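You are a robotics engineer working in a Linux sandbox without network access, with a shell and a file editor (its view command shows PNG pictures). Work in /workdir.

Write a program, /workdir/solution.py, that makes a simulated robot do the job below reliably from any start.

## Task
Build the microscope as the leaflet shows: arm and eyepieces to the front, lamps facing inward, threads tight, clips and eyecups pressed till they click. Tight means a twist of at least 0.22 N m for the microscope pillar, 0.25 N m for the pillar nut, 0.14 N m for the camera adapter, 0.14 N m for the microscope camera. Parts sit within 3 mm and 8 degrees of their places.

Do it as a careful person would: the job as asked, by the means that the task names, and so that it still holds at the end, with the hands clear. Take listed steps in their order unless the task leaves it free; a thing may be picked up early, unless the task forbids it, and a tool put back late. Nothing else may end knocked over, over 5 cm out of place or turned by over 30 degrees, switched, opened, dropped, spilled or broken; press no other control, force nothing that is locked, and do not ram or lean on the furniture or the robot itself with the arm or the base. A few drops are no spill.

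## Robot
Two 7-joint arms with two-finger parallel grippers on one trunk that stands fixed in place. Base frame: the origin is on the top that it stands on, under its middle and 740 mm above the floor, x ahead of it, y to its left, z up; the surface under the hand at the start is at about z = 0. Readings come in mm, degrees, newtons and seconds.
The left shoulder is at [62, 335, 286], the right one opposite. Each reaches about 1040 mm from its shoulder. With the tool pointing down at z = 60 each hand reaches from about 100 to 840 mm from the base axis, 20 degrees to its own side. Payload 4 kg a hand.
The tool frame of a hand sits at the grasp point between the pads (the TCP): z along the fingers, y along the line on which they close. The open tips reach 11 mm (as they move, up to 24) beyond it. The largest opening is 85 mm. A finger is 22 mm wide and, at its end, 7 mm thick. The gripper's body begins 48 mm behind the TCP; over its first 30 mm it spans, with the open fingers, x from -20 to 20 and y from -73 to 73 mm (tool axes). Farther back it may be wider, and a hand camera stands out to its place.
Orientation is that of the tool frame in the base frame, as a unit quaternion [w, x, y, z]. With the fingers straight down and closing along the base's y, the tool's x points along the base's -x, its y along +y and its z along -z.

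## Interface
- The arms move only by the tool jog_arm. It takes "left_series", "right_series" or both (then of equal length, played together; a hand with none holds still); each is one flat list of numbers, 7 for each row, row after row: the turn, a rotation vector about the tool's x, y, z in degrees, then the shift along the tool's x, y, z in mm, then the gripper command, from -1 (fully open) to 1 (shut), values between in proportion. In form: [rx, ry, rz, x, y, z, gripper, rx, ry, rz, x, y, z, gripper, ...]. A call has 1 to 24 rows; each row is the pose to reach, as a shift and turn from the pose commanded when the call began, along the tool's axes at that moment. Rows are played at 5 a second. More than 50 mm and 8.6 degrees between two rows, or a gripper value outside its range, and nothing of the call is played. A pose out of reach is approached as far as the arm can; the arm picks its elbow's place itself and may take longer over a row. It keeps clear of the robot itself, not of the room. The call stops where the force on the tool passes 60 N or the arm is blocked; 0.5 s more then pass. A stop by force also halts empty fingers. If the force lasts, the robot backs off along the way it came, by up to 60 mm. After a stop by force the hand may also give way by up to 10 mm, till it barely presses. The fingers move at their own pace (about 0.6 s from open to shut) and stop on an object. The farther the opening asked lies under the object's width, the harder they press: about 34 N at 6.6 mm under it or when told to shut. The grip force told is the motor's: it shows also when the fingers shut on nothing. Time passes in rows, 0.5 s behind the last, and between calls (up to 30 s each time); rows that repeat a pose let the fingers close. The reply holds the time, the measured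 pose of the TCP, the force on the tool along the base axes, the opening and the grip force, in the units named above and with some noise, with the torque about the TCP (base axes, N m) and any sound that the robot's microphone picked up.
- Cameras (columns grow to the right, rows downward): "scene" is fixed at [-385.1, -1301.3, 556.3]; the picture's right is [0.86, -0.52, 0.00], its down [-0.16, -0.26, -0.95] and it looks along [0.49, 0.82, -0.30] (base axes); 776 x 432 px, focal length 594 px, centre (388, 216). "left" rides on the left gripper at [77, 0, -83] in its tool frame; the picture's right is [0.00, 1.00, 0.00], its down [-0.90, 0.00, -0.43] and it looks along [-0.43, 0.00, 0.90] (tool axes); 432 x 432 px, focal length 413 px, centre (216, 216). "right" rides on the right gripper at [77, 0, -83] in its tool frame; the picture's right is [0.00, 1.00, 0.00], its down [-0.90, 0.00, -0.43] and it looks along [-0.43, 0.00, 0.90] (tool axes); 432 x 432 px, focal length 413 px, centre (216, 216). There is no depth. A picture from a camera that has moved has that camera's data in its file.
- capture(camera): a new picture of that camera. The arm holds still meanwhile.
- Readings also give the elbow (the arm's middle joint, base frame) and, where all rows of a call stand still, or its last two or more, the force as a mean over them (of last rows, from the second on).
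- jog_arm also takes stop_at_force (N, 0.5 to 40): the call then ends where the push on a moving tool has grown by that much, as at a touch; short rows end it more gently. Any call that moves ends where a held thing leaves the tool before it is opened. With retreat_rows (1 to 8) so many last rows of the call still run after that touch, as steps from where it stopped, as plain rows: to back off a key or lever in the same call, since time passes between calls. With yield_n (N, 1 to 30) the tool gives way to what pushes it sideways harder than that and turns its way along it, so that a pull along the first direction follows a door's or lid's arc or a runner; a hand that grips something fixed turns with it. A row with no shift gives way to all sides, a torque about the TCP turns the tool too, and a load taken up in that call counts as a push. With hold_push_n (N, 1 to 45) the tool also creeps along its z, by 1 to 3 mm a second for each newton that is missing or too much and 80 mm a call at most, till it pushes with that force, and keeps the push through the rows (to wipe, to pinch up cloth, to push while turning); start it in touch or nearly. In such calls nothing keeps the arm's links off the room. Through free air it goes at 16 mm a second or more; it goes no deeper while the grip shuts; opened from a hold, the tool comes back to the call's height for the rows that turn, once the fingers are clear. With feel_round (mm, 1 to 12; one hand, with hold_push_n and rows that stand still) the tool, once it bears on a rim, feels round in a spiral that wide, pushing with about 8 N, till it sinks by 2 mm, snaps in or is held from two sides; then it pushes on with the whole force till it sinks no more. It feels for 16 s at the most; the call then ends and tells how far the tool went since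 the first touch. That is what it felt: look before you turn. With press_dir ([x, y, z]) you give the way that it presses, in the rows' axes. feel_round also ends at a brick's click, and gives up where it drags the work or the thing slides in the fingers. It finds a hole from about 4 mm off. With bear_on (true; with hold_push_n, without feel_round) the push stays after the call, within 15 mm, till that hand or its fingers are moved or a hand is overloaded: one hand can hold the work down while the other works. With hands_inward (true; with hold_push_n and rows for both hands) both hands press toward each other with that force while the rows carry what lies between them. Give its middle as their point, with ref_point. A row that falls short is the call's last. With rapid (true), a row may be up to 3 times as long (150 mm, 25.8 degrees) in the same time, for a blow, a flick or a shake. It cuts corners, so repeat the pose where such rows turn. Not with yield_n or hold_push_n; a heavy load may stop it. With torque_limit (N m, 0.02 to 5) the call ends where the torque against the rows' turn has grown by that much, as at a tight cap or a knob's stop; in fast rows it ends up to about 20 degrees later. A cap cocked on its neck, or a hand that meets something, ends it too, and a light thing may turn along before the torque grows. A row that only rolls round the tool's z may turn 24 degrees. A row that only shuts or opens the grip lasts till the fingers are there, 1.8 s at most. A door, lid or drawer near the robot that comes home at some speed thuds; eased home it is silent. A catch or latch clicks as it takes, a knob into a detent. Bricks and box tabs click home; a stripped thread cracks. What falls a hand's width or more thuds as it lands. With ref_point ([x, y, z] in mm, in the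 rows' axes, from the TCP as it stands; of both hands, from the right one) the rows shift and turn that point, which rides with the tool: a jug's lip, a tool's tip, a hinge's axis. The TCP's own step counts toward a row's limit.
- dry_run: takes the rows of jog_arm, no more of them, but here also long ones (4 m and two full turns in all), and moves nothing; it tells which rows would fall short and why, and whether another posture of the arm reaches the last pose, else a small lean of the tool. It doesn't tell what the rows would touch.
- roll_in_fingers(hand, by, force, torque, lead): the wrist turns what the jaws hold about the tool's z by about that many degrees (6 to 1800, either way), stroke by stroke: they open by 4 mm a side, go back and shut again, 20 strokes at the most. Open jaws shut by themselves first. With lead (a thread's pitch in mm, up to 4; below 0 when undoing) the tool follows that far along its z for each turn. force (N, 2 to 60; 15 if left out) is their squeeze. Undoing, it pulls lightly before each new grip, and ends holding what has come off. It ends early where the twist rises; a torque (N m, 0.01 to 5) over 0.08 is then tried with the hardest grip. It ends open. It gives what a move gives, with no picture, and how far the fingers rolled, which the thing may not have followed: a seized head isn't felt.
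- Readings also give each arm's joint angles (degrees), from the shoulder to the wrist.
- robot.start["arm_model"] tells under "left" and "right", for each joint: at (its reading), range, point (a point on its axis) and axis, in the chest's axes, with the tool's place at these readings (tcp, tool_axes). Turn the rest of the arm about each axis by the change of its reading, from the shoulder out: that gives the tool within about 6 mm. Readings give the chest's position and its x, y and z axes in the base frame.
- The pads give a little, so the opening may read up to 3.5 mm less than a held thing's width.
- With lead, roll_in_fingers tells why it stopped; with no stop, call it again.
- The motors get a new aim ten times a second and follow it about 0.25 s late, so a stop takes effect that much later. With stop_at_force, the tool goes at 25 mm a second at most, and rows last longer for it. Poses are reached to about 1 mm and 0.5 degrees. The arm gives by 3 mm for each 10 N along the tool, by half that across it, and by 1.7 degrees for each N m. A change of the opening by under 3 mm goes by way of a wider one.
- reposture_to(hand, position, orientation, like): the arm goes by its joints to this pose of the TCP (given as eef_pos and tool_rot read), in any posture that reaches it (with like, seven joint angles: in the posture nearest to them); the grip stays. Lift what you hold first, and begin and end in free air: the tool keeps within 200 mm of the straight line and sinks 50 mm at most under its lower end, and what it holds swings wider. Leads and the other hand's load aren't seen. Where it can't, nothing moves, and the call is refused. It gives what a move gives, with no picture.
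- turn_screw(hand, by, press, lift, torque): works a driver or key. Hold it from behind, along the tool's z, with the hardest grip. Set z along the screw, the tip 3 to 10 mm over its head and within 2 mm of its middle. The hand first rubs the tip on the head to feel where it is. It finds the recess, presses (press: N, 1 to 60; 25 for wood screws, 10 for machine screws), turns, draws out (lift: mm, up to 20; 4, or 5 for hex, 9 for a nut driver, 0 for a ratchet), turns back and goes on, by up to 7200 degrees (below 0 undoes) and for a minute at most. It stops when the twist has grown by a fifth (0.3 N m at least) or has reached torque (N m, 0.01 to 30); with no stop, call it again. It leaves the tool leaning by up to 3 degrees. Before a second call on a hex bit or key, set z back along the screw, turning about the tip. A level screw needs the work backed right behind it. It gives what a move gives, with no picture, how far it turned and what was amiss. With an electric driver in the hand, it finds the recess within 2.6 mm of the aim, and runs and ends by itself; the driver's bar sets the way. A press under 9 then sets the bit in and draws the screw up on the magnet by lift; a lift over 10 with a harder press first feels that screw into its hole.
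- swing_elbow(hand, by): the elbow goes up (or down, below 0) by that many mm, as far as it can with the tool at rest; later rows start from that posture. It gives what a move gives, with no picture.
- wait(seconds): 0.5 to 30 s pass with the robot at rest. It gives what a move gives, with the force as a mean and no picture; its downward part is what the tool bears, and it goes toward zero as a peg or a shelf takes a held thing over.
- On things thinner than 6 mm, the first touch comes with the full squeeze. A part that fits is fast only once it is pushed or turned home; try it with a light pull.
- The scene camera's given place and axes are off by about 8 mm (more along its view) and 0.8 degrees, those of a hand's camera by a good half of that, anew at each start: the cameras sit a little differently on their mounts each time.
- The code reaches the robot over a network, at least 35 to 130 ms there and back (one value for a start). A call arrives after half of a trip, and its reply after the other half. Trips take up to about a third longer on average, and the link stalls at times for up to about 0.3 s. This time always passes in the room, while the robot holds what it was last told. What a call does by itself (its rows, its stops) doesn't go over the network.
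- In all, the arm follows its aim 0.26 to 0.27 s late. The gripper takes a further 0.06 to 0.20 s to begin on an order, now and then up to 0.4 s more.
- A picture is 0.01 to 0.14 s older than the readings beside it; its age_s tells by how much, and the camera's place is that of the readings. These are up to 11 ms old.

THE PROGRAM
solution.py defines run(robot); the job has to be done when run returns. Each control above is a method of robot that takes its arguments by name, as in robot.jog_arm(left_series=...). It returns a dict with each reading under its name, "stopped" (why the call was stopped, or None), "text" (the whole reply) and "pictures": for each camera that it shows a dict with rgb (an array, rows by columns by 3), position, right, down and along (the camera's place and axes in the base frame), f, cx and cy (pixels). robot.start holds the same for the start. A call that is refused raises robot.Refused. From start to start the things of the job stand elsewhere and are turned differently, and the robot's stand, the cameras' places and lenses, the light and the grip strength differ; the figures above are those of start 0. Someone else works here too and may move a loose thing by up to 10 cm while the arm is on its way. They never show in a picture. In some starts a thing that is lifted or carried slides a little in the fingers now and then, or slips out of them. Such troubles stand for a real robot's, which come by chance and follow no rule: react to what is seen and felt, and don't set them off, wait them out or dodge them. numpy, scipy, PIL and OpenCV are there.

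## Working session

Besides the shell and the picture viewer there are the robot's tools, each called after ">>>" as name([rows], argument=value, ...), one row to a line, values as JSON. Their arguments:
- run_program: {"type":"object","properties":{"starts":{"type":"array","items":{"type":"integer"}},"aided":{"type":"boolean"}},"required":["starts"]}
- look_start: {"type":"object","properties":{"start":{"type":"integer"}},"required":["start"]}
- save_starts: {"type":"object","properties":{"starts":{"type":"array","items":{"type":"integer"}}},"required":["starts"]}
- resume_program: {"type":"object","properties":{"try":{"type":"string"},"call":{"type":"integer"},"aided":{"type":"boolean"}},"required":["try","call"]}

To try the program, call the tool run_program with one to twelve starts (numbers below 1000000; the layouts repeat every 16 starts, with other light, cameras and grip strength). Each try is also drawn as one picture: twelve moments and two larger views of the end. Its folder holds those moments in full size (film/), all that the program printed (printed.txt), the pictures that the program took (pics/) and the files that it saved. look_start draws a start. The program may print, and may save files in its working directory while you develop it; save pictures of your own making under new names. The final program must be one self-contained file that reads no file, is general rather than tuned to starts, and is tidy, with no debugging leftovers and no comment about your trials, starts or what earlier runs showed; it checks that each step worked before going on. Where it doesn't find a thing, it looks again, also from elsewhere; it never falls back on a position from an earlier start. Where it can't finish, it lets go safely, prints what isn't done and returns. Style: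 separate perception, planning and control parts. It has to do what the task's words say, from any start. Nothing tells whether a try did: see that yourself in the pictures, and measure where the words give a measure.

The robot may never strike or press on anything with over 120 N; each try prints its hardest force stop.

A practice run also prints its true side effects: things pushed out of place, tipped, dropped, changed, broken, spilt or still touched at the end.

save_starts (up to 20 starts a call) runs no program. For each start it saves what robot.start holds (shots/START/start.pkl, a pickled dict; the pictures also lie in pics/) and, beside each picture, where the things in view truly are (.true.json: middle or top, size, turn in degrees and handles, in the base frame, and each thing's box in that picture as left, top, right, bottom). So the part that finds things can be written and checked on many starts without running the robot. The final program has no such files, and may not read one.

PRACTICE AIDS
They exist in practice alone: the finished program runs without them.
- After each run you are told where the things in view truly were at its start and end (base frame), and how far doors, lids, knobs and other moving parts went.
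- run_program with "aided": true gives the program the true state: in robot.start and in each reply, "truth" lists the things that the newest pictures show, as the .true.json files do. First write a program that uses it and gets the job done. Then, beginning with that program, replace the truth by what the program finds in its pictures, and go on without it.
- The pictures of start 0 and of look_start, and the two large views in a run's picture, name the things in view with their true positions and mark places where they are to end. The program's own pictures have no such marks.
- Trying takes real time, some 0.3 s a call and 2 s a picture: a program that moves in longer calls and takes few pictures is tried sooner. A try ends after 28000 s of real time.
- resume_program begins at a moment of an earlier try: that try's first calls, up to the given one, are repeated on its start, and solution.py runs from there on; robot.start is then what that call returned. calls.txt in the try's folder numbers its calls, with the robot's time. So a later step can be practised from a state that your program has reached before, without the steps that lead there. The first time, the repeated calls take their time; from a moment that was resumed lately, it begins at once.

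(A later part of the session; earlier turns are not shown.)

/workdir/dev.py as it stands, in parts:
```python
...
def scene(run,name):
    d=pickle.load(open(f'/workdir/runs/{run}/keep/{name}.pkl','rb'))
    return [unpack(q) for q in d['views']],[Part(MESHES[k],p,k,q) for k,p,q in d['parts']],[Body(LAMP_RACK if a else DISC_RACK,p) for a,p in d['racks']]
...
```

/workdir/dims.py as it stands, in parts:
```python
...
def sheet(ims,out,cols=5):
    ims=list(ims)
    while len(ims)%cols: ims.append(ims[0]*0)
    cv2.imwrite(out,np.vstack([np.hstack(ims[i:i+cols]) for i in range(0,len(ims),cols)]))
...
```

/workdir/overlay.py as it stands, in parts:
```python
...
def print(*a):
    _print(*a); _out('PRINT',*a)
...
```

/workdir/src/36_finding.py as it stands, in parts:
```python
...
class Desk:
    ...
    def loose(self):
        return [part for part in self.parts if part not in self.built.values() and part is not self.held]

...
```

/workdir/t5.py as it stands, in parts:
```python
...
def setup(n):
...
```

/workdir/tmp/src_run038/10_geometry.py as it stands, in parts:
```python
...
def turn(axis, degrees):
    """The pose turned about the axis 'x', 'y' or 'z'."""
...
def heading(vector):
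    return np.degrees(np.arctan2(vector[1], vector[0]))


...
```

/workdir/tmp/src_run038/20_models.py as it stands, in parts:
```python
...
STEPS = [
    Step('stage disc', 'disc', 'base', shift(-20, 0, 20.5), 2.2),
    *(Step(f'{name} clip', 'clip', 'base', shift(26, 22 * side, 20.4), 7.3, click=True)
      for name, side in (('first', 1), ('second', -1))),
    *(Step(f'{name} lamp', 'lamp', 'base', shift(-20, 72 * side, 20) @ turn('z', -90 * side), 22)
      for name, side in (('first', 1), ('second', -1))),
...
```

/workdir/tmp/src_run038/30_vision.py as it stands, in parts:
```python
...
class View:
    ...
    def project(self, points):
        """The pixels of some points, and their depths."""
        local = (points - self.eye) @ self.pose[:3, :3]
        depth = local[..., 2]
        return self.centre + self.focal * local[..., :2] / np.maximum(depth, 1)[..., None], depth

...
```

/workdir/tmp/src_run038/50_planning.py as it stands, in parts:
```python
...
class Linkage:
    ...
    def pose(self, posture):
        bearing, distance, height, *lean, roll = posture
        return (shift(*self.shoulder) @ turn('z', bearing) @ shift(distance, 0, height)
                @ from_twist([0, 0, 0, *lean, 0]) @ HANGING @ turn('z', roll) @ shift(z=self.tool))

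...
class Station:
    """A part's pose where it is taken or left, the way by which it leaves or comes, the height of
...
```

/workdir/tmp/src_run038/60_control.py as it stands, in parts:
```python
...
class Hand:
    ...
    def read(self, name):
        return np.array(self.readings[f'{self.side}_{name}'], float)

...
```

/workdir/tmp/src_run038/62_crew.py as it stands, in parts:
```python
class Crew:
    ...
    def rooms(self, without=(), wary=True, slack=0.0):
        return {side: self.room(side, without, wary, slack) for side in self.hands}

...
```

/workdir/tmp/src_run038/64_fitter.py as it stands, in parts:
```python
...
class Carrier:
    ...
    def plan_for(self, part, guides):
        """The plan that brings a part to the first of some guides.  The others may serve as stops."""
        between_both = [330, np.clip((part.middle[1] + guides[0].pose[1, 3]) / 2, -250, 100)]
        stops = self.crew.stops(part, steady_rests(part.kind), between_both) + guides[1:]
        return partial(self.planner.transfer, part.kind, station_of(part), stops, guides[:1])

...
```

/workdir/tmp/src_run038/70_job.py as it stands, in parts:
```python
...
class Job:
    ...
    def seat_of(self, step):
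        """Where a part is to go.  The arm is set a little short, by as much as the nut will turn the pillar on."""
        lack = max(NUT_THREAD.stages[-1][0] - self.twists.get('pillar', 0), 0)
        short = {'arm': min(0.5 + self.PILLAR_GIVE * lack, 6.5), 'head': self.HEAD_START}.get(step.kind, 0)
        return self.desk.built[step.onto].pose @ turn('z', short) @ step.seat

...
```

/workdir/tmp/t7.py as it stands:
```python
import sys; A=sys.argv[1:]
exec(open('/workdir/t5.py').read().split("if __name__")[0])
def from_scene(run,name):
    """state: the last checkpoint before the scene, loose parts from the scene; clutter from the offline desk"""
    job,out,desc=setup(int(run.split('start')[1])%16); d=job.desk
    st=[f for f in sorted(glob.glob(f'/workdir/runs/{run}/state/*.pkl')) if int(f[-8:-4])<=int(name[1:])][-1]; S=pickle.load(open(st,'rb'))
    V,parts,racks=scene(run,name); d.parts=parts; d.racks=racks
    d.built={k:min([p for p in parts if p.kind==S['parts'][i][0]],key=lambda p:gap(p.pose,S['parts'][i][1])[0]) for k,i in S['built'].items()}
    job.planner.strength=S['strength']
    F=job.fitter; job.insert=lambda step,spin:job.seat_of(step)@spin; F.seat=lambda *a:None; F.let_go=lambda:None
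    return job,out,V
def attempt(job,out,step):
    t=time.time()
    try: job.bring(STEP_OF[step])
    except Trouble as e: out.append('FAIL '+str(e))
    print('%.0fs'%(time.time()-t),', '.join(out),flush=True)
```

```bash
cd /workdir && grep -v '^ *[0-9]* *[0-9]*   \(lower\|force\)' runs/038_start106/log.txt | cut -c1-330 | sed -n '/second lamp/,/^ 658/p'
```

```text
 408    485 ===== fit the second lamp real 397 cpu 42
 421    497 parts; missing [] racks 2 cpu 46 lamp 377,-167,10 L91 q0.47
 426    508 plan lamp right grip 2 tilt 90 az 270 len 21.00 cost 20.22 via [145.  50.] up 0.01
 431    516 seen lamp [ 0.04 -0.37 -0.82 -0.36 -0.22  0.23] 0.49 k0431_27
 445    530 grip 12.10 23.6 [ 0.58 -0.15  3.05] [-1.1  -1.82 -0.54  0.03  0.23 -0.03]
 447    532 in hand [-0.41 -0.13 -0.12 -0.17  0.16  0.08] 0.39 k0447_28
 453    541 hold 0.80 12.10 k0453_29
 488    594 parts; missing [] racks 2 cpu 52 lamp 145,51,8 L89 q0.59
 491    594 not reached right False 35 90 right hand would fall short: row 15, 16, 17 (row 15: the arm would meet the robot's body; short by 62.0 mm and 0.0 degrees; another posture of the arm reaches the last pose)
 494    594 plan lamp right grip 0 tilt -90 az 270 len 20.00 cost 18.97 via [ 329. -137.] up 0.01
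 499    603 seen lamp [ 0.52 -0.42 -0.13 -0.37 -0.17  0.58] 0.62 k0499_30
 512    617 grip 0.10 19.6 [-0.35  0.06  0.15] [ 0.75  0.07  0.25 -0.03 -0.04  0.08]
 512    617 PRINT Trying to fit the second lamp: the fingers missed the lamp.
 542    664 parts; missing ['lamp'] racks 2 cpu 58 
 542    664 PRINT Trying to fit the second lamp: the lamp is not where it seemed to be.
 559    691 parts; missing [] racks 2 cpu 61 sleeve 472,-381,0 L0 q0.87 | head 370,-575,0 L0 q0.71 | eyecup 363,-687,0 L0 q0.79 | nut 566,-135,0 L0 q0.77 | eyecup 304,-666,0 L0 q0.78 | arm 469,-251,0 L0 q0.66 | eyepiece 182,-692,0 L0 q0.74 | adapter 253,-760,0 L0 q0.72 | eyepiece 219,-552,0 L0 q0.72 | zoom 482,-666,0 L0 q0.66 | 
 577    718 parts; missing [] racks 2 cpu 65 lamp 71,66,8 L89 q0.60
 583    731 detour left 1 False
 584    731 not reached left True -45 270 left hand would fall short: row 12 (row 12: the arm would meet the robot's body; short by 14.0 mm and 0.0 degrees; no clear posture reaches the last pose from here; it does with the tool turned by [-11.0, 0.0, -10.0] degrees about the base axes)
 587    731 plan lamp right grip 0 tilt -70 az 270 len 15.81 cost 20.06 via [  85. -150.] up 0.01
 593    746 seen lamp [ 0.42 -0.35  0.1  -0.51 -0.05  0.39] 0.60 k0593_31
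 606    762 grip 16.30 23.9 [-0.06 -0.2  -0.1 ] [-0.45  0.41 -0.45  0.2  -0.31 -0.08]
 608    762 in hand [ 0.61 -0.11  0.28 -0.04 -0.03  0.11] 0.39 k0608_32
 613    771 hold 0.78 16.30 k0613_33
 644    812 parts; missing [] racks 2 cpu 73 lamp 84,-149,8 L89 q0.61
 649    824 detour right 1 False
 651    824 plan lamp right grip 3 tilt -45 az 270 len 4.44 cost 13.64 via [ 286. -486.] up 1.00
 653    824 detour right 1 False
 658    835 seen lamp [-0.72 -0.33  0.4  -0.04  0.28  0.97] 0.56 k0658_34
 671    849 PRINT Trying to fit the second lamp: the fingers missed the lamp.
 684    859 detour right 1 True
 687    867 untwist left [330.8 520.5 411.5] 290.00 [28.6  1.3 66.6 86.8 -1.1 92.3  2.8]
 703    890 parts; missing [] racks 2 cpu 80 lamp 74,-145,8 L89 q0.60
 709    902 detour right 1 True
 711    902 plan lamp right grip 3 tilt -45 az 270 len 4.44 cost 15.14 via [ 286. -486.] up 1.00
 714    902 detour right 1 True
 719    914 seen lamp [-0.63  0.68  0.53  0.45  0.43 -0.3 ] 0.59 k0719_35
 732    929 grip 21.90 23.7 [-0.38  0.04  3.05] [-0.21  0.91 -0.18  0.01 -0.09 -0.33]
 732    929 PRINT Trying to fit the second lamp: the fingers missed the lamp.
 744    938 detour right 1 True
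 748    949 untwist left [326.2 521.3 410.6] 290.00 [26.5  0.7 64.5 87.2 -0.6 92.4  2.9]
 765    972 parts; missing [] racks 2 cpu 88 lamp 64,-138,8 L89 q0.58
 771    983 detour right 1 True
 773    983 plan lamp right grip 3 tilt -45 az 270 len 4.44 cost 15.14 via [ 286. -486.] up 1.00
 776    983 detour right 1 True
 781    994 seen lamp [-0.98 -0.12  0.23  0.13  0.32  0.71] 0.56 k0781_36
 794   1009 grip 21.40 24.0 [ 0.02 -0.34  2.64] [ 0.3   1.03 -1.28  0.25 -0.34 -0.42]
 794   1009 PRINT Trying to fit the second lamp: the fingers missed the lamp.
 806   1019 detour right 1 True
 825   1049 parts; missing [] racks 2 cpu 96 lamp 58,-131,8 L89 q0.61
 828   1049 plan lamp left grip 3 tilt -55 az 270 len 4.55 cost 14.20 via [ 286. -486.] up 1.00
 832   1057 seen lamp [-1.25 -0.13  0.14 -0.11  0.34  0.91] 0.60 k0832_37
 843   1069 grip 21.70 23.6 [ 0.45 -0.13  2.93] [-1.45  1.58 -1.32  0.07 -0.1   0.27]
 843   1069 PRINT Trying to fit the second lamp: the fingers missed the lamp.
 866   1096 parts; missing [] racks 2 cpu 101 lamp 54,-122,8 L89 q0.63
 872   1108 plan lamp right grip 3 tilt -45 az 270 len 4.44 cost 13.63 via [ 286. -486.] up 1.00
 878   1118 seen lamp [-1.45 -0.1  -0.4  -0.12  0.25  0.74] 0.62 k0878_38
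 890   1131 grip 21.40 23.4 [ 0.25 -0.07  2.72] [-0.56  0.25 -0.97 -0.42 -0.04  0.19]
 890   1131 PRINT Trying to fit the second lamp: the fingers missed the lamp.
 903   1149 untwist left [328.9 520.4 409.4] 290.00 [28.1  0.6 65.4 87.5 -0.4 91.8  2.6]
 919   1172 parts; missing [] racks 2 cpu 108 lamp 51,-112,8 L89 q0.60
 922   1172 plan lamp left grip 3 tilt -55 az 270 len 4.55 cost 13.50 via [ 286. -486.] up 1.00
 926   1180 seen lamp [-1.65 -0.   -0.23 -0.07  0.54  0.76] 0.60 k0926_39
 937   1192 grip 21.60 24.3 [0.02 0.5  4.73] [-0.65  0.96 -1.2  -0.02 -0.12  0.08]
 937   1192 PRINT Trying to fit the second lamp: the fingers missed the lamp.
 962   1220 parts; missing [] racks 2 cpu 112 lamp 50,-103,8 L89 q0.59
 968   1232 plan lamp right grip 3 tilt -55 az 270 len 4.55 cost 13.73 via [ 286. -486.] up 1.00
 972   1239 seen lamp [-1.05  0.17  0.55  0.24  0.63  0.42] 0.59 k0972_40
 985   1253 grip 21.70 23.5 [-0.01  0.    3.36] [-0.88 -0.83 -1.26  0.01 -0.09  0.02]
 985   1253 PRINT Trying to fit the second lamp: the fingers missed the lamp.
 998   1270 untwist left [330.8 520.6 409.5] 290.00 [27.1  1.7 65.6 86.9 -1.4 92.3  3.6]
1014   1293 parts; missing [] racks 2 cpu 118 lamp 53,-93,8 L89 q0.61
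1017   1293 plan lamp left grip 3 tilt -55 az 270 len 4.55 cost 14.85 via [ 286. -486.] up 1.00
1022   1302 seen lamp [-1.41 -0.02 -0.22 -0.01  0.52  0.52] 0.62 k1022_41
1033   1313 grip 20.90 23.8 [ 0.82 -0.3   2.42] [-0.47  0.37 -2.97 -0.09  0.21 -0.1 ]
1033   1313 PRINT Trying to fit the second lamp: the fingers missed the lamp.
1033   1313 PRINT Giving up: dev: too many troubles.
1033   1313 twists {}
1033   1313 PRINT Not done: fit the second lamp, fit the pillar, make sure that the pillar is tight, fit the riser sleeve, fit the focus arm, fit the collar, fit the pillar nut, turn the arm to the front, fit the zoom body, fit the viewing head, straighten the head by the viewing head, fit the relay lens, fit the camera adapter,
```

```bash
cd /workdir && cat > tmp/t8.py <<'EOF'
exec(open('/workdir/tmp/t7.py').read())
for n in (0,9,10,12,13):
    job,out,desc=setup(n); D=job.desk; F=job.fitter
    for st in STEPS[:3]:
        p=[p for p in D.loose() if p.kind==st.kind][0]; p.pose=job.seat_of(st); D.built[st.name]=p
    print(n,'base',D.built['base'].pose[:2,3],heading(D.built['base'].pose[:3,0]))
    for part in [p for p in D.loose() if p.kind=='lamp']:
        for st in STEPS[3:5]:
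            seat=job.seat_of(st)
            guides=[Station(seat@turn('z',yaw),seat[:3,2]*(st.depth+15),fee=5.0*bool(yaw)) for yaw in (0,90,180,270)]
            t=F.plan_for(part,guides)(job.crew.rooms([part]))
            print('  ',part.pose[:3,3],round(part.lean),st.name,t and desc(t),t and t.end.station.fee,flush=True)
EOF
OMP_NUM_THREADS=1 timeout 500 python3 tmp/t8.py; sed -n 1,94p src/50_planning.py
```

```text
0 base [ 381.12 -107.45] 2.6182917573641924
   [357.04 225.2    3.41] 3 first lamp R0:15/2.1 0.0
   [357.04 225.2    3.41] 3 second lamp L0:15/2.3 0.0
   [381.03 208.28  11.21] 90 first lamp None None
   [381.03 208.28  11.21] 90 second lamp None None
9 base [ 151.89 -172.55] -178.5599516846921
   [443.66 138.42   3.68] 3 first lamp L1:-15/4.5 0.0
   [443.66 138.42   3.68] 3 second lamp R0:15/1.8 0.0
   [376.92 104.76  11.29] 89 first lamp None None
   [376.92 104.76  11.29] 89 second lamp None None
10 base [ 310.27 -416.  ] -3.4162245163651805
   [456.91 -85.31   2.51] 4 first lamp L0:-15/1.8 0.0
   [456.91 -85.31   2.51] 4 second lamp R0:15/1.9 0.0
   [ 376.73 -168.69   10.58] 91 first lamp R2:90/14.3 4.970578110636661
   [ 376.73 -168.69   10.58] 91 second lamp L2:90/17.8 4.733756588826156
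12 base [319.08 -20.02] 0.25053468526071515
   [400.35 278.04   3.29] 3 first lamp R1:0/2.2 0.0
   [400.35 278.04   3.29] 3 second lamp L0:15/2.0 0.0
   [455.94 284.24  11.75] 93 first lamp None None
   [455.94 284.24  11.75] 93 second lamp None None
13 base [ 164.45 -570.67] -163.32865915725938
   [ 370.38 -204.42    3.27] 3 first lamp R0:15/1.9 0.0
   [ 370.38 -204.42    3.27] 3 second lamp R1:15/2.9 0.0
   [ 410.07 -160.11   11.35] 90 first lamp R3:70/7.1 0.0
   [ 410.07 -160.11   11.35] 90 second lamp R3:-70/13.4 5.252996408614167


# ======================================================================
# Planning
# ======================================================================

HANGING = turn('x', 180)


class Linkage:
    """What an arm reaches with its elbow up.  A posture is six numbers: the bearing,
    distance and height of the wrist from the shoulder, the tool's lean (two) and its roll."""

    NEAREST, FARTHEST = 252, 729        # the wrist from the shoulder
    OVERHEAD = 100                      # the wrist from the upright line through the shoulder, at the least

    def __init__(self, start, side):
        model = start['arm_model'][side]
        points, axes = np.array(model['point']), np.array(model['axis'])
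        self.shoulder = np.r_[points[0, :2], points[1, 2]] + start['chest position']
        self.upper = abs((points[3] - points[1]) @ axes[2])
        self.fore = abs((points[5] - points[3]) @ axes[4])
        self.tool = abs((model['tcp'] - points[5]) @ axes[6])
        self.signs = np.sign(axes[0, 2]) * np.array([1, 0, -1, 0, -1, 0, -1]) + [0, 1, 0, 1, 0, 1, 0]

    def wrist(self, pose):
        return pose[..., :3, 3] - self.tool * pose[..., :3, 2]

    def posture(self, pose):
        x, y, z = self.wrist(pose) - self.shoulder
        bearing = heading((x, y))
        local = turn('z', -bearing) @ pose
        lean = unit(np.array([local[1, 2], -local[0, 2]])) * angle_between(local[:3, 2], -UP)
        roll = -heading((from_twist(np.r_[0, 0, 0, -lean, 0]) @ local)[:3, 0])
        return np.r_[bearing, np.hypot(x, y), z, lean, roll]

    def pose(self, posture):
        bearing, distance, height, *lean, roll = posture
        return (shift(*self.shoulder) @ turn('z', bearing) @ shift(distance, 0, height)
                @ from_twist([0, 0, 0, *lean, 0]) @ HANGING @ turn('z', roll) @ shift(z=self.tool))

    def within_reach(self, posture):
        """The posture with the wrist drawn in or pushed out as far as it must be."""
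        limits = np.sqrt(np.maximum(np.square([self.NEAREST, self.FARTHEST]) - posture[2] ** 2, self.OVERHEAD ** 2))
        return np.r_[posture[0], np.clip(posture[1], *limits), posture[2:]]

    def joints(self, poses):
        """The joint angles (times the signs, as the arm reads them); NaN where the wrist is out of reach."""
        x, y, z = (self.wrist(poses) - self.shoulder).T
        span = np.sqrt(x * x + y * y + z * z)
        span = np.where((self.NEAREST - 3 < span) & (span < self.FARTHEST + 3), span, np.nan)
        elbow = np.arccos((span ** 2 - self.upper ** 2 - self.fore ** 2) / (2 * self.upper * self.fore))
        lift = np.arccos(z / span) - np.arctan2(self.fore * np.sin(elbow), self.upper + self.fore * np.cos(elbow))
        bearing = np.arctan2(y, x)
        xs, ys, zs = poses[..., 0, :3].T, poses[..., 1, :3].T, poses[..., 2, :3].T
        outward, across = xs * np.cos(bearing) + ys * np.sin(bearing), ys * np.cos(bearing) - xs * np.sin(bearing)
        cos, sin = np.cos(lift + elbow), np.sin(lift + elbow)
        under, along = outward * cos - zs * sin, outward * sin + zs * cos
        twist, bend = np.arctan2(across[2], under[2]), np.arccos(np.clip(along[2], -1, 1))
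        roll, flip = np.arctan2(-along[1], along[0]), np.abs(twist) > np.radians(110)
        angles = [bearing, lift, 0 * lift, elbow, twist + np.pi * flip, np.where(flip, -bend, bend), roll + np.pi * flip]
        return wrap(np.degrees(angles))

    def elbow(self, joints):
        return self.shoulder + apply(turn('z', joints[0]) @ turn('y', joints[1]), [0, 0, self.upper])

    def strain(self, poses):
        """How awkward poses are; infinite where the arm doesn't reach them."""
        bearing, _, _, elbow, twist, bend, roll = self.joints(poses)
        distance = np.linalg.norm((self.wrist(poses) - self.shoulder)[..., :2], axis=-1)
        reached = ((abs(bearing) < 150) & (abs(bend) < 112) & (abs(roll) < 160) & (abs(wrap(twist + roll)) < 165)
                   & (distance > self.OVERHEAD))
        cost = (ramp(elbow, 40, 15) + ramp(elbow, 132, 143) + ramp(abs(roll), 45, 120) + ramp(bend, 25, 0) / 2
                + ramp(abs(bend), 95, 112) + ramp(abs(twist), 30, 100) + ramp(abs(bearing), 90, 140)
                + ramp(distance, 2 * self.OVERHEAD, self.OVERHEAD))
        return np.where(reached, cost, np.inf)


def ramp(value, start, end):
    """A cost that is 0 up to the start, and has grown to 1 at the end."""
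    return np.maximum((value - start) / (end - start), 0) ** 2


class Room:
    """The things that a hand must keep clear of, as a cloud of points above the desk.
    With some slack, the hand may brush them by that much."""

    FAR = 30.0

    def __init__(self, clouds, slack=0.0):
        self.points, self.slack = np.vstack(clouds).astype(np.float32), slack
        self.high = self.points[self.points[:, 2] > 170]

    def around(self, pose, radius=330):
```

```bash
cd /workdir && f() { grep -v '^ *[0-9]* *[0-9]*   \(lower\|force\)' runs/$1/log.txt | cut -c1-230 | grep -B$3 -A$4 "$2"; }; f 038_start109 'fingers missed' 6 6; echo; f 038_start110 'fingers missed' 6 6; echo; f 038_start108 'met something' 5 6; echo; f 038_start103 'clip has slid' 8 6
```

```text
 584    786 in hand [-0.14  0.87 -0.12  0.33 -0.05 -0.26] 0.45 k0584_34
 591    803 hold 0.69 29.40 k0591_35
 623    853 parts; missing [] racks 2 cpu 85 lamp 130,201,8 L89 q0.56
 628    861 plan lamp right grip 0 tilt 55 az 90 len 10.55 cost 4.34
 634    874 seen lamp [ 0.29  0.36 -0.69  0.47 -0.04  0.57] 0.60 k0634_36
 647    890 grip 0.00 16.8 [-0.02  0.29  0.09] [-0.07 -0.87 -0.22  0.1  -0.49 -0.13]
 647    890 PRINT Trying to fit the second lamp: the fingers missed the lamp.
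 673    929 parts; missing [] racks 2 cpu 92 lamp 154,143,8 L89 q0.54
 678    938 plan lamp right grip 0 tilt 55 az 90 len 10.55 cost 4.55
 684    950 seen lamp [ 0.02  0.38 -0.39  0.4  -0.07  0.31] 0.63 k0684_37
 697    966 grip 16.00 20.7 [ 0.1  -0.18  0.21] [0.32 0.93 0.56 0.06 0.02 0.2 ]
 699    967 in hand [ 0.62 -0.47 -0.01 -0.09 -0.03 -0.07] 0.61 k0699_38
 704    977 hold 0.64 16.00 k0704_39

 581    760 locate base [ 0.  0.  0. -0. -0.  0.] 0.00 0 k0581_41
 613    802 after [ 1.16 -1.04 -0.71  0.16 -0.09 -0.  ] 0.80 459 k0613_42
 613    802 ===== fit the focus arm real 722 cpu 58
 616    802 plan arm right grip 0 tilt 0 az 90 len 18.00 cost 1.79
 621    809 seen arm [-0.09  0.04  0.   -0.   -0.   -0.08] 0.57 k0621_43
 631    821 grip 0.00 22.8 [ 0.08  0.16 -0.24] [ 0.38 -0.35  0.35 -0.16  0.    0.11]
 631    821 PRINT Trying to fit the focus arm: the fingers missed the arm.
 658    857 parts; missing [] racks 2 cpu 69 arm 344,-99,0 L0 q0.70
 663    872 plan arm right grip 0 tilt 0 az 90 len 18.00 cost 1.74
 669    882 seen arm [ 0.26  0.12 -0.   -0.   -0.   -0.14] 0.56 k0669_44
 679    895 grip 68.00 30.7 [-1.09 -0.43  1.09] [ 0.17 -0.91 -0.85 -0.11 -0.01 -0.04]
 681    896 in hand [ 1.   -0.29 -0.42 -0.39 -0.32 -0.19] 0.45 k0681_45
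 686    903 hold 0.92 68.00 k0686_46

 280    367 ===== make sure that the first clip holds real 452 cpu 54
 280    367 ===== fit the second clip real 452 cpu 54
 301    400 parts; missing [] racks 2 cpu 61 clip 229,69,6 L88 q0.60
 304    400 plan clip right grip 0 tilt -90 az 270 len 7.70 cost 12.04 via [ 96. 193.] up 0.00
 308    410 seen clip [ 1.45 -0.06  0.21 -0.03 -0.29 -0.02] 0.54 k0308_13
 314    418 PRINT Trying to fit the second clip: the fingers met something on the way to the clip.
 344    462 parts; missing [] racks 2 cpu 70 clip 229,67,6 L87 q0.62
 347    462 plan clip right grip 0 tilt 90 az 90 len 7.70 cost 13.54 via [ 96. 193.] up 0.00
 352    479 seen clip [ 1.31 -0.07 -0.29  0.1  -0.33  0.  ] 0.71 k0352_14
 363    491 grip 12.00 38.8 [ 0.17 -0.33 -0.11] [-0.54  0.12  0.97  0.12  0.25  0.16]
 365    492 in hand [ 0.27 -0.12 -0.23 -0.09 -0.39  0.27] 0.51 k0365_15
 372    507 hold 0.78 12.00 k0372_16

 381    467 hold 0.73 11.80 k0381_19
 410    502 parts; missing [] racks 2 cpu 67 clip 190,-88,6 L90 q0.70
 413    502 plan clip left grip 0 tilt -45 az 270 len 3.50 cost 6.56
 417    512 seen clip [ 0.79 -0.03 -0.37  0.09  0.14  0.01] 0.81 k0417_20
 427    523 grip 12.10 41.8 [0.05 0.09 0.44] [-0.   -0.4  -0.44  0.09 -0.12 -0.04]
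 429    524 in hand [ 0.37  0.13 -0.19  0.02 -0.09 -0.16] 0.76 k0429_21
 436    536 hold 0.19 11.50 k0436_22
 436    536 slid [ 0.24  2.72  0.95 13.68 -0.06 -0.24] 0.76 0.48 k0436_23
 436    536 PRINT The clip has slid in the fingers by 1 mm and 14 degrees.
 436    536 PRINT Trying to fit the second clip: the clip sits badly in the fingers.
 471    599 parts; missing [] racks 2 cpu 80 head 317,-573,0 L0 q0.74 | sleeve 433,-472,0 L0 q0.74 | nut 523,-168,0 L0 q0.81 | eyecup 263,-696,0 L0 q0.80 | eyecup 397,-574,0 L0 q0.79 | eyepiece 188,-651,0 L0 q0.75 | lamp 433,-125,
 488    633 parts; missing [] racks 2 cpu 86 clip 224,-149,6 L90 q0.70
 491    633 plan clip left grip 0 tilt -45 az 270 len 3.50 cost 6.51
 495    644 seen clip [ 0.35 -0.01 -0.56  0.11  0.36  0.04] 0.75 k0495_24
 505    655 grip 12.00 41.6 [-0.12 -0.01 -0.22] [-0.19 -0.19  0.05  0.08  0.1  -0.  ]
 507    656 in hand [ 0.19  0.32 -0.22  0.08 -0.07 -0.13] 0.80 k0507_25
 513    668 hold 0.23 11.80 k0513_26
 513    668 slid [ 0.07 -4.73  0.51 -9.24 -0.02  0.03] 0.80 0.38 k0513_27
 513    668 PRINT The clip has slid in the fingers by 2 mm and 9 degrees.
 513    668 PRINT Trying to fit the second clip: the clip sits badly in the fingers.
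 550    732 parts; missing [] racks 2 cpu 100 head 317,-573,0 L0 q0.74 | sleeve 433,-472,0 L0 q0.74 | nut 523,-168,0 L0 q0.81 | eyecup 263,-696,0 L0 q0.80 | eyecup 397,-574,0 L0 q0.79 | eyepiece 188,-651,0 L0 q0.75 | lamp 433,-125
 568    767 parts; missing [] racks 2 cpu 107 clip 250,-122,6 L89 q0.67
 571    767 plan clip left grip 0 tilt 35 az 270 len 4.76 cost 12.65 via [ 255. -160.] up 0.98
 576    781 seen clip [ 1.12  0.08  0.05  0.12 -1.16  0.09] 0.71 k0576_28
 587    793 grip 11.90 41.8 [ 0.12 -0.04 -0.06] [-0.59 -0.04 -0.2   0.37  0.26  0.08]
```

```bash
cd /workdir && grep -v '^ *[0-9]* *[0-9]*   \(lower\|force\)' runs/038_start99/log.txt | sed -n '/fit the second eyepiece/,$p;' | cut -c1-260 | head -70;  grep -v '^ *[0-9]* *[0-9]*   \(lower\|force\)' runs/038_start99/log.txt | sed -n '/===== fit the first eyepiece/,$p;' | cut -c1-260 | head -70; tail -5 runs/038_start99/printed.txt | cut -c1-300
```

```text
1396   2015 ===== fit the second eyepiece real 2020 cpu 70
1399   2015 plan eyepiece right grip 0 tilt 0 az 0 len 19.60 cost 1.69
1403   2022 seen eyepiece [ 0.63 -0.27  0.    0.    0.   -0.  ] 0.76 k1403_118
1416   2037 grip 29.70 30.6 [-0.24  0.21  0.21] [-1.19  0.26  0.19 -0.28  0.36  0.21]
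1418   2038 in hand [-0.35  0.4  -0.8  -0.66  0.13  0.01] 0.62 k1418_119
1421   2044   STOPPED jog_arm stopped in row 10 (right hand): the held thing left the tool; the commanded pose is now the measured one
1421   2044 PRINT Trying to fit the second eyepiece: the part has slipped out of the fingers.
1436   2061 untwist right [ 262.4 -559.5  456.8] 336.40 [-135.5   -4.4  -82.5   79.4    0.3   98.8  -63.7]
1446   2074 in guide [ 0.26  1.06  1.64  3.06 -0.09  3.05] 0.10 k1446_120
1446   2074 relief eyepiece [ 221.68 -556.1    45.  ] 176.94 0.38 0.20 k1446_121
1460   2101 parts; missing [] racks 2 cpu 88 eyecup 320,-785,0 L0 q0.78 | eyecup 433,-801,0 L0 q0.78 | eyepiece 183,-553,16 L88 q0.37
1472   2121 parts; missing ['eyepiece'] racks 2 cpu 94 
1472   2121 PRINT Trying to fit the second eyepiece: the eyepiece is not where it seemed to be.
1484   2140 in guide [-0.44  1.22  0.75  2.6   0.14  2.6 ] 0.11 k1484_122
1484   2140 relief eyepiece [ 221.74 -556.05   45.09] 176.69 0.39 0.21 k1484_123
1497   2165 parts; missing ['eyepiece'] racks 2 cpu 110 eyecup 320,-785,0 L0 q0.78 | eyecup 433,-801,0 L0 q0.78
1511   2192 relief eyepiece [ 222.7  -545.43   28.44] 92.90 0.26 0.12 k1511_124
1621   2331 parts; missing ['eyepiece'] racks 2 cpu 141 eyecup 320,-785,0 L0 q0.78 | eyecup 433,-801,0 L0 q0.78
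1621   2331 PRINT Trying to fit the second eyepiece: the eyepiece is not to be seen.
1635   2369 relief eyepiece [ 217.63 -566.11   25.28] 83.90 0.30 0.15 k1635_125
1749   2512 parts; missing ['eyepiece'] racks 2 cpu 170 eyecup 320,-785,0 L0 q0.78 | eyecup 433,-801,0 L0 q0.78
1749   2512 PRINT Trying to fit the second eyepiece: the eyepiece is not to be seen.
1763   2549 relief eyepiece [ 230.   -546.62   30.53] 91.79 0.24 0.11 k1763_126
1880   2697 parts; missing ['eyepiece'] racks 2 cpu 198 eyecup 320,-785,0 L0 q0.78 | eyecup 433,-801,0 L0 q0.78
1880   2697 PRINT Trying to fit the second eyepiece: the eyepiece is not to be seen.
1894   2732 relief eyepiece [ 221.97 -544.75   27.87] 91.43 0.27 0.13 k1894_127
1985   2845 untwist right [ 435.9 -386.   457.1] 336.40 [-37.2 -14.  -39.7 100.5  20.8  62.1 -50.9]
2010   2882 parts; missing [] racks 2 cpu 226 eyecup 320,-785,0 L0 q0.78 | eyecup 433,-801,0 L0 q0.78 | eyepiece 184,-558,18 L85 q0.36
2022   2910 parts; missing [] racks 2 cpu 232 eyepiece 184,-563,21 L88 q0.33
2025   2910 plan eyepiece right grip 1 tilt -90 az 0 len 22.00 cost 12.61 via [ 497. -325.] up 0.00
2030   2924 seen eyepiece [-0.07  2.82  0.54  7.52 -0.36 -0.21] 0.35 k2030_128
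2040   2937 grip 27.50 30.5 [-0.07 -0.03  0.47] [-0.04  0.41 -0.87  0.06 -0.16 -0.02]
2040   2937 PRINT Trying to fit the second eyepiece: the fingers missed the eyepiece.
2040   2937 PRINT Giving up: could not fit the second eyepiece.
2051   2951 twists {'pillar': 0.33, 'pillar nut': 0.33, 'camera adapter': 0.19, 'camera': 0.19}
2051   2951 PRINT Not done: fit the second eyepiece, fit the first eyecup, make sure that the first eyecup holds, fit the second eyecup, make sure that the second eyecup holds, make sure that the arm points to the front, make sure that the head points to the f
1329   1934 ===== fit the first eyepiece real 1945 cpu 67
1332   1934 plan eyepiece right grip 0 tilt 15 az 0 len 17.76 cost 1.94
1338   1946 seen eyepiece [ 0.61 -0.22  0.    0.    0.    0.  ] 0.76 k1338_112
1351   1961 grip 29.60 31.2 [ 0.23 -0.15  0.12] [-0.07 -0.52 -0.45 -0.01 -0.05 -0.21]
1353   1962 in hand [-0.2   0.15 -0.28 -0.59  0.54 -0.01] 0.59 k1353_113
1358   1970 hold 0.77 29.60 k1358_114
1362   1973 hold 0.79 29.60 k1362_115
1362   1973 locate viewing head [ 1.16 -0.06 -0.   -0.    0.   -0.26] 0.66 1665 k1362_116
1396   2015 after [-0.05 -0.18  0.68 -0.14 -0.26  0.  ] 0.65 477 k1396_117
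1396   2015 ===== fit the second eyepiece real 2020 cpu 70
1399   2015 plan eyepiece right grip 0 tilt 0 az 0 len 19.60 cost 1.69
1403   2022 seen eyepiece [ 0.63 -0.27  0.    0.    0.   -0.  ] 0.76 k1403_118
1416   2037 grip 29.70 30.6 [-0.24  0.21  0.21] [-1.19  0.26  0.19 -0.28  0.36  0.21]
1418   2038 in hand [-0.35  0.4  -0.8  -0.66  0.13  0.01] 0.62 k1418_119
1421   2044   STOPPED jog_arm stopped in row 10 (right hand): the held thing left the tool; the commanded pose is now the measured one
1421   2044 PRINT Trying to fit the second eyepiece: the part has slipped out of the fingers.
1436   2061 untwist right [ 262.4 -559.5  456.8] 336.40 [-135.5   -4.4  -82.5   79.4    0.3   98.8  -63.7]
1446   2074 in guide [ 0.26  1.06  1.64  3.06 -0.09  3.05] 0.10 k1446_120
1446   2074 relief eyepiece [ 221.68 -556.1    45.  ] 176.94 0.38 0.20 k1446_121
1460   2101 parts; missing [] racks 2 cpu 88 eyecup 320,-785,0 L0 q0.78 | eyecup 433,-801,0 L0 q0.78 | eyepiece 183,-553,16 L88 q0.37
1472   2121 parts; missing ['eyepiece'] racks 2 cpu 94 
1472   2121 PRINT Trying to fit the second eyepiece: the eyepiece is not where it seemed to be.
1484   2140 in guide [-0.44  1.22  0.75  2.6   0.14  2.6 ] 0.11 k1484_122
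1484   2140 relief eyepiece [ 221.74 -556.05   45.09] 176.69 0.39 0.21 k1484_123
1497   2165 parts; missing ['eyepiece'] racks 2 cpu 110 eyecup 320,-785,0 L0 q0.78 | eyecup 433,-801,0 L0 q0.78
1511   2192 relief eyepiece [ 222.7  -545.43   28.44] 92.90 0.26 0.12 k1511_124
1621   2331 parts; missing ['eyepiece'] racks 2 cpu 141 eyecup 320,-785,0 L0 q0.78 | eyecup 433,-801,0 L0 q0.78
1621   2331 PRINT Trying to fit the second eyepiece: the eyepiece is not to be seen.
1635   2369 relief eyepiece [ 217.63 -566.11   25.28] 83.90 0.30 0.15 k1635_125
1749   2512 parts; missing ['eyepiece'] racks 2 cpu 170 eyecup 320,-785,0 L0 q0.78 | eyecup 433,-801,0 L0 q0.78
1749   2512 PRINT Trying to fit the second eyepiece: the eyepiece is not to be seen.
1763   2549 relief eyepiece [ 230.   -546.62   30.53] 91.79 0.24 0.11 k1763_126
1880   2697 parts; missing ['eyepiece'] racks 2 cpu 198 eyecup 320,-785,0 L0 q0.78 | eyecup 433,-801,0 L0 q0.78
1880   2697 PRINT Trying to fit the second eyepiece: the eyepiece is not to be seen.
1894   2732 relief eyepiece [ 221.97 -544.75   27.87] 91.43 0.27 0.13 k1894_127
1985   2845 untwist right [ 435.9 -386.   457.1] 336.40 [-37.2 -14.  -39.7 100.5  20.8  62.1 -50.9]
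2010   2882 parts; missing [] racks 2 cpu 226 eyecup 320,-785,0 L0 q0.78 | eyecup 433,-801,0 L0 q0.78 | eyepiece 184,-558,18 L85 q0.36
2022   2910 parts; missing [] racks 2 cpu 232 eyepiece 184,-563,21 L88 q0.33
2025   2910 plan eyepiece right grip 1 tilt -90 az 0 len 22.00 cost 12.61 via [ 497. -325.] up 0.00
2030   2924 seen eyepiece [-0.07  2.82  0.54  7.52 -0.36 -0.21] 0.35 k2030_128
2040   2937 grip 27.50 30.5 [-0.07 -0.03  0.47] [-0.04  0.41 -0.87  0.06 -0.16 -0.02]
2040   2937 PRINT Trying to fit the second eyepiece: the fingers missed the eyepiece.
2040   2937 PRINT Giving up: could not fit the second eyepiece.
2051   2951 twists {'pillar': 0.33, 'pillar nut': 0.33, 'camera adapter': 0.19, 'camera': 0.19}
2051   2951 PRINT Not done: fit the second eyepiece, fit the first eyecup, make sure that the first eyecup holds, fit the second eyecup, make sure that the second eyecup holds, make sure that the arm points to the front, make sure that the head points to the f
Trying to fit the second eyepiece: the eyepiece is not to be seen.
Trying to fit the second eyepiece: the eyepiece is not to be seen.
Trying to fit the second eyepiece: the fingers missed the eyepiece.
Giving up: could not fit the second eyepiece.
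Not done: fit the second eyepiece, fit the first eyecup, make sure that the first eyecup holds, fit the second eyecup, make sure that the second eyecup holds, make sure that the arm points to the front, make sure that the head points to the front.
```

```bash
cd /workdir && cat > tmp/v1.py <<'EOF'
exec(open('/workdir/dev.py').read())
ims=[]
for s in ('s1472','s2022','s1460'):
    V,parts,racks=scene('038_start99',s)
    for v in V[:3]:
        c,d=v.project(np.array([209,-554,23.])); r=55*v.focal/d; k=340/2/r
        im=cv2.warpAffine(v.rgb[...,::-1].copy(),np.array([[k,0,170-k*c[0]],[0,k,170-k*c[1]]]),(340,340),flags=cv2.INTER_CUBIC)
        ims.append((255*(im/255)**.75).astype(np.uint8)); print(s,v.eye)
sheet(ims,cols=3)
EOF
OMP_NUM_THREADS=1 timeout 200 python3 tmp/v1.py
```

```text
s1472 [ 130.96 -654.84  200.71]
s1472 [ 180.43 -680.87  201.81]
s1472 [ 318.07 -720.66  182.54]
s2022 [ 128.99 -657.51  205.41]
s2022 [ 181.11 -678.29  204.33]
s2022 [ 318.76 -721.05  186.85]
s1460 [ 105.19 -654.72  402.12]
s1460 [ 224.79 -683.68  400.62]
s1460 [ 337.96 -632.19  463.13]
```

View /workdir/tmp/a.png

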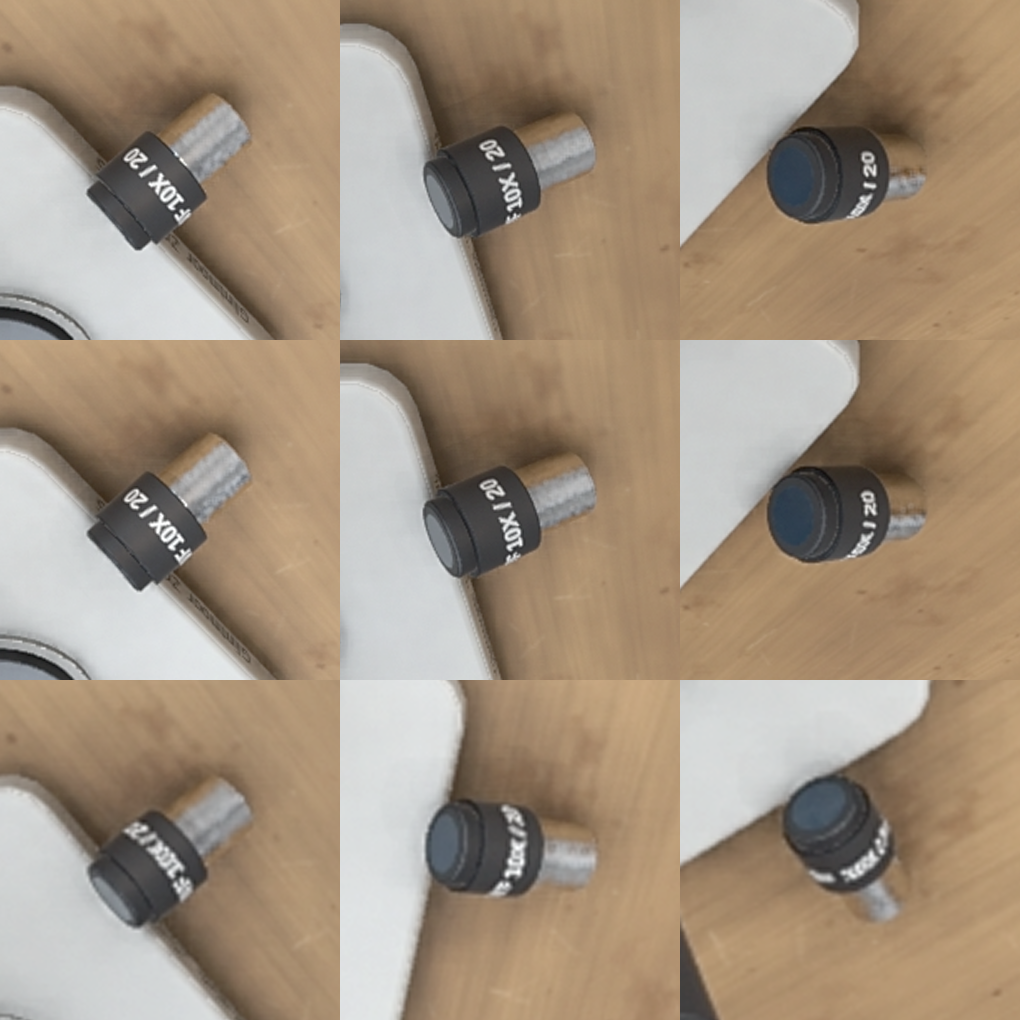

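```bash
cd /workdir && sed -n 345,375p src/36_finding.py; sed -n 100,260p src/30_vision.py
```

```text
        starts = [shift(*(part.middle - flat.middle)[:2] + offset) @ flat.pose for offset in [(0, 0), *ring(3, 4)]]
        flat = max((examine(part.kind, pose, views, known, freedom=0.15) for pose in starts), key=lambda part: part.quality)
        if flat.quality > 0.7 * part.quality:
            return flat.pose
    columns = cKDTree(below[:, :2]).query_ball_point(points[:, :2], 2.5)
    gaps = [z - below[column, 2][below[column, 2] < z + 3].max(initial=0) for z, column in zip(points[:, 2], columns)]
    return shift(z=-np.clip(min(gaps), 0, 5)) @ part.pose


def sunk_share(part, others):
    """The share of a part that would be in the desk or in other things."""
    points = thinned(part.cloud, 300)
    sunk = points[:, 2] < -2.5
    for other in near(others, part, part.mesh.radius):
        sunk |= other.mesh.depths(apply(inverse(other.pose), points)) > 2.5
    return sunk.mean()


def overlap(part, other):
    """Whether two parts claim much of the same room."""
    small, large = sorted((part.cloud, other.cloud), key=len)
    return (cKDTree(large).query(small, distance_upper_bound=3)[0] < 3).mean() > 0.4


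class Relief:
    """The heights of the things round a place, up to a ceiling, and the edges in some views that none of them
    explains.  It serves to find a part that has fallen on to things of its own colour."""

    CELL, SIZE = 2.0, 400
    TILTS = np.array([turn('z', yaw) @ turn('y', lean) @ turn('z', -yaw)
                      for lean in (0, 9, 18, 27) for yaw in range(0, 360 if lean else 1, 45)])
            self.rendered = key, np.maximum(expected, self.likeness[..., WOOD]), heights
        return self.rendered[1:]

    def faces_of(self, body):
        """The depth, the corners, the material and the height of each face that is turned to the camera."""
        mesh = body.mesh
        facing = ((apply(inverse(body.pose), self.eye) - mesh.centres) * mesh.normals).sum(1) > 0
        quads = apply(body.pose, mesh.quads[facing])
        corners, depths = self.project(quads)
        shown = (depths.min(1) > 5) & (corners.max(1) > 0).all(1) & (corners.min(1) < self.size).all(1)
        heights = quads[shown, :, 2].max(1) + (1000 if body in self.own_parts else 0)
        return zip(depths[shown].mean(1), np.rint(corners[shown]).astype(np.int32),
                   mesh.materials[facing][shown].tolist(), heights.tolist())

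    def hues(self):
        """The brightness, warmth and greenness of each pixel, measured against the desk's wood."""
        red, green, blue = np.log(self.smooth[..., :3] + 8).transpose(2, 0, 1)
        level, warmth, greenness = (red + green + blue) / 3, red - blue, green - (red + blue) / 2
        wooden = (warmth > 0.33) & (warmth < 0.9) & (np.abs(greenness - 0.04) < 0.08)
        weight = wooden + np.float32(1e-4)
        usual = [np.median(plane[wooden]) if wooden.sum() > 500 else default
                 for plane, default in ((warmth, 0.6), (greenness, 0.04))]
        return level - blur(level * weight, 50) / blur(weight, 50), warmth - usual[0], greenness - usual[1]

    @cached_property
    def likeness(self):
        """How much each pixel looks like each material, from 0 to 255."""
        level, warmth, greenness = self.hues()
        glow = warmth + 0.15 * np.minimum(level, 0)
        neutral = band(glow, -9, -0.27, 0.1) * band(warmth, -1.1, 9, 0.12) * band(greenness, -0.23, 0.08, 0.05)
        planes = {DARK: neutral * band(level, -9, 0.05, 0.2), WHITE: neutral * band(level, -0.15, 9, 0.2),
                  CHROME: neutral * band(level, -0.7, 9, 0.3), GREY: neutral * band(level, -9, 0.35, 0.2),
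                  BLUE: band(warmth, -9, -1.3, 0.2), RED: band(greenness, -9, -0.35, 0.1) * band(warmth, 0.3, 9, 0.2),
                  BRASS: band(warmth, -0.15, 9, 0.15) * band(greenness, 0.08, 9, 0.04),
                  WOOD: band(glow, -0.22, 0.6, 0.1) * band(greenness, -0.11, 0.08, 0.04)}
        return np.dstack([(255 * planes[material]).astype(np.uint8) for material in sorted(planes)])


def blur(image, sigma):
    return cv2.GaussianBlur(image.astype(np.float32), (0, 0), sigma)


def with_warmth(colours):
    """Colours with a fourth channel that sets grey things off from the wood."""
    return np.concatenate([colours, 2 * (colours[..., :1] - colours[..., 2:])], axis=-1)


def band(values, low, high, softness):
    """1 well between the bounds, 0 well outside."""
    return np.clip(0.5 + np.minimum(values - low, high - values) / (2 * softness), 0, 1)


def sample(image, pixels):
    pixels = pixels.astype(np.float32)
    return cv2.remap(image, pixels[..., 0], pixels[..., 1], cv2.INTER_LINEAR, borderMode=cv2.BORDER_REPLICATE)


class Outline:
    """The edges that a body shows in a view, and the edges of the picture across each of them."""

    STEP = 0.5

    def __init__(self, body, view, others=(), reach=6.0, most=500):
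        mesh = body.mesh
        points, directions, lengths, faces, crease = mesh.edge_samples
        eye = apply(inverse(body.pose), view.eye)
        facing = (((eye - mesh.centres) * mesh.normals).sum(1) > 0)[faces]
        rim = facing[:, 0] != facing[:, 1]
        index = np.flatnonzero(rim | (crease & facing.all(1)))
        pixels, depths = view.project(apply(body.pose, points[index]))
        self.total = lengths[index].sum()
        index = index[view.inside(pixels, 4) & (depths > 20)]
        index = index[np.unique(np.linspace(0, len(index) - 1, min(len(index), 2 * most)).astype(int))]
        index = index[~view.hidden(apply(body.pose, points[index]), [body])]
        self.unblocked = ~view.hidden(apply(body.pose, points[index]), list(others) + view.own_parts, 0.3)
        self.index = index = index[self.unblocked]
        self.view = view
        self.points = apply(body.pose, points[index])
        self.pixels, self.depths = view.project(self.points)
        tangent = view.project(apply(body.pose, points[index] + 0.1 * directions[index]))[0] - self.pixels
        size = np.linalg.norm(tangent, axis=1) * 10 * lengths[index]
        self.tangents = tangent = unit(tangent)
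        inner = np.where(facing[index, 0], faces[index, 0], faces[index, 1])
        outer = faces[index].sum(1) - inner
        inward = mesh.centres[inner] - points[index]
        inward = inward - directions[index] * (inward * directions[index]).sum(1, keepdims=True)
        inward = view.project(apply(body.pose, points[index] + 0.1 * unit(inward)))[0] - self.pixels
        normals = tangent[:, ::-1] * [1, -1]
        self.normals = normals * np.where((normals * inward).sum(1) > 0, -1, 1)[:, None]
        self.rim = rim[index]
        self.inner, self.outer = mesh.materials[inner], np.where(self.rim, WOOD, mesh.materials[outer])
        plain = ~self.rim & (self.inner == self.outer)
        mirror = (self.inner == CHROME) & (mesh.normals[inner] @ body.pose[2, :3] < 0.3)
        self.weights = np.minimum(size, 5) * np.where(plain | mirror, 0.35, 1.0)
        self.offsets = np.arange(-np.ceil(reach), np.ceil(reach) + 0.01, self.STEP)
        if len(index):
            self.find_edges(view.smooth)

    def find_edges(self, image):
        """Notes the strength and the exact place of each edge on the lines across the outline."""
        span = np.r_[self.offsets[0] - 2 * self.STEP, self.offsets[0] - self.STEP, self.offsets,
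                     self.offsets[-1] + self.STEP, self.offsets[-1] + 2 * self.STEP]
        line = self.pixels[:, None] + span[:, None] * self.normals[:, None]
        colours = sum(sample(image, line + k * self.tangents[:, None]) for k in (-1.2, 0, 1.2)) / 3
        slope = (colours[:, 2:] - colours[:, :-2]) / (2 * self.STEP)
        steep = np.linalg.norm(slope, axis=2)
        left, middle, right = steep[:, :-2], steep[:, 1:-1], steep[:, 2:]
        peak = (middle >= left) & (middle > right)
        self.places = self.offsets + self.STEP * peak * (left - right) / np.minimum(2 * (left + right - 2 * middle), -1e-6)
        expected = unit(with_warmth(TINTS[self.outer] - TINTS[self.inner]))
        expected[np.isin(self.inner, SHINY) | np.isin(self.outer, SHINY)] = 0
        agreement = (slope[:, 1:-1] * expected[:, None]).sum(2) / (middle + 1e-6)
        self.strengths = peak * middle ** 2 / (middle ** 2 + 100) * np.where(agreement < -0.2, 0.2, 1.0)
        self.strengths *= (0.6 + 0.4 * middle / (middle.max(1, keepdims=True) + 1e-6))

    def jacobian(self, pivot):
        """How far each point moves across its edge for a twist about the pivot."""
        axes = self.view.pose[:3, :3]
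        flat = (self.pixels - self.view.centre) / self.view.focal
        pull = np.c_[self.normals, -(self.normals * flat).sum(1)] @ axes.T * (self.view.focal / self.depths)[:, None]
        return np.c_[pull @ pivot[:3, :3], np.radians(np.cross(self.points - pivot[:3, 3], pull)) @ pivot[:3, :3]]

    def nearest(self, expected, width):
        """The edge that best fits each expected offset, and how well."""
        fitness = self.strengths * np.exp(-0.5 * ((self.places - expected[:, None]) / width) ** 2)
        best = fitness.argmax(1)
        rows = np.arange(len(best))
        return self.places[rows, best], fitness[rows, best]

    def landscape(self, width):
        """How well an edge fits at each offset."""
        result = self.strengths.copy()
        for k in range(1, min(int(2.5 * width / self.STEP) + 1, result.shape[1])):
            fade = np.exp(-0.5 * (k * self.STEP / width) ** 2)
            result[:, k:] = np.maximum(result[:, k:], self.strengths[:, :-k] * fade)
            result[:, :-k] = np.maximum(result[:, :-k], self.strengths[:, k:] * fade)
        return result


@dataclass
class Fit:
    pose: np.ndarray
    support: float      # the share of the outline that lies on edges of the pictures
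    length: float       # the length of that outline in pixels


def fit_pose(body, views, spread, others=(), pivot=None, search=True):
    """Moves a body till its outline lies on the edges in the views.  The spread
    tells how far it may be off along and about the axes of the pivot."""
    pivot = shift(*apply(body.pose, body.mesh.middle * [1, 1, 0])) if pivot is None else pivot
    spread = np.maximum(np.array(spread, float), 1e-3)
    twist = np.zeros(6)
    pose, support, length = body.pose, 0.0, 0.0
    for stage in range(0 if search else 1, 3):
        reach = 4.0
        if stage == 0:
            arm = np.linalg.norm(apply(pose, body.mesh.middle) - pivot[:3, 3]) + body.mesh.radius
            scale = max(view.focal / np.linalg.norm(view.eye - apply(pose, body.mesh.middle)) for view in views)
            reach = np.clip(2.2 * scale * np.hypot(spread[:3].max(), np.radians(spread[3:].max()) * arm), 4, 45)
        outlines = [Outline(Body(body.mesh, pose), view, others, reach) for view in views]
        outlines = [outline for outline in outlines if len(outline.index)]
```

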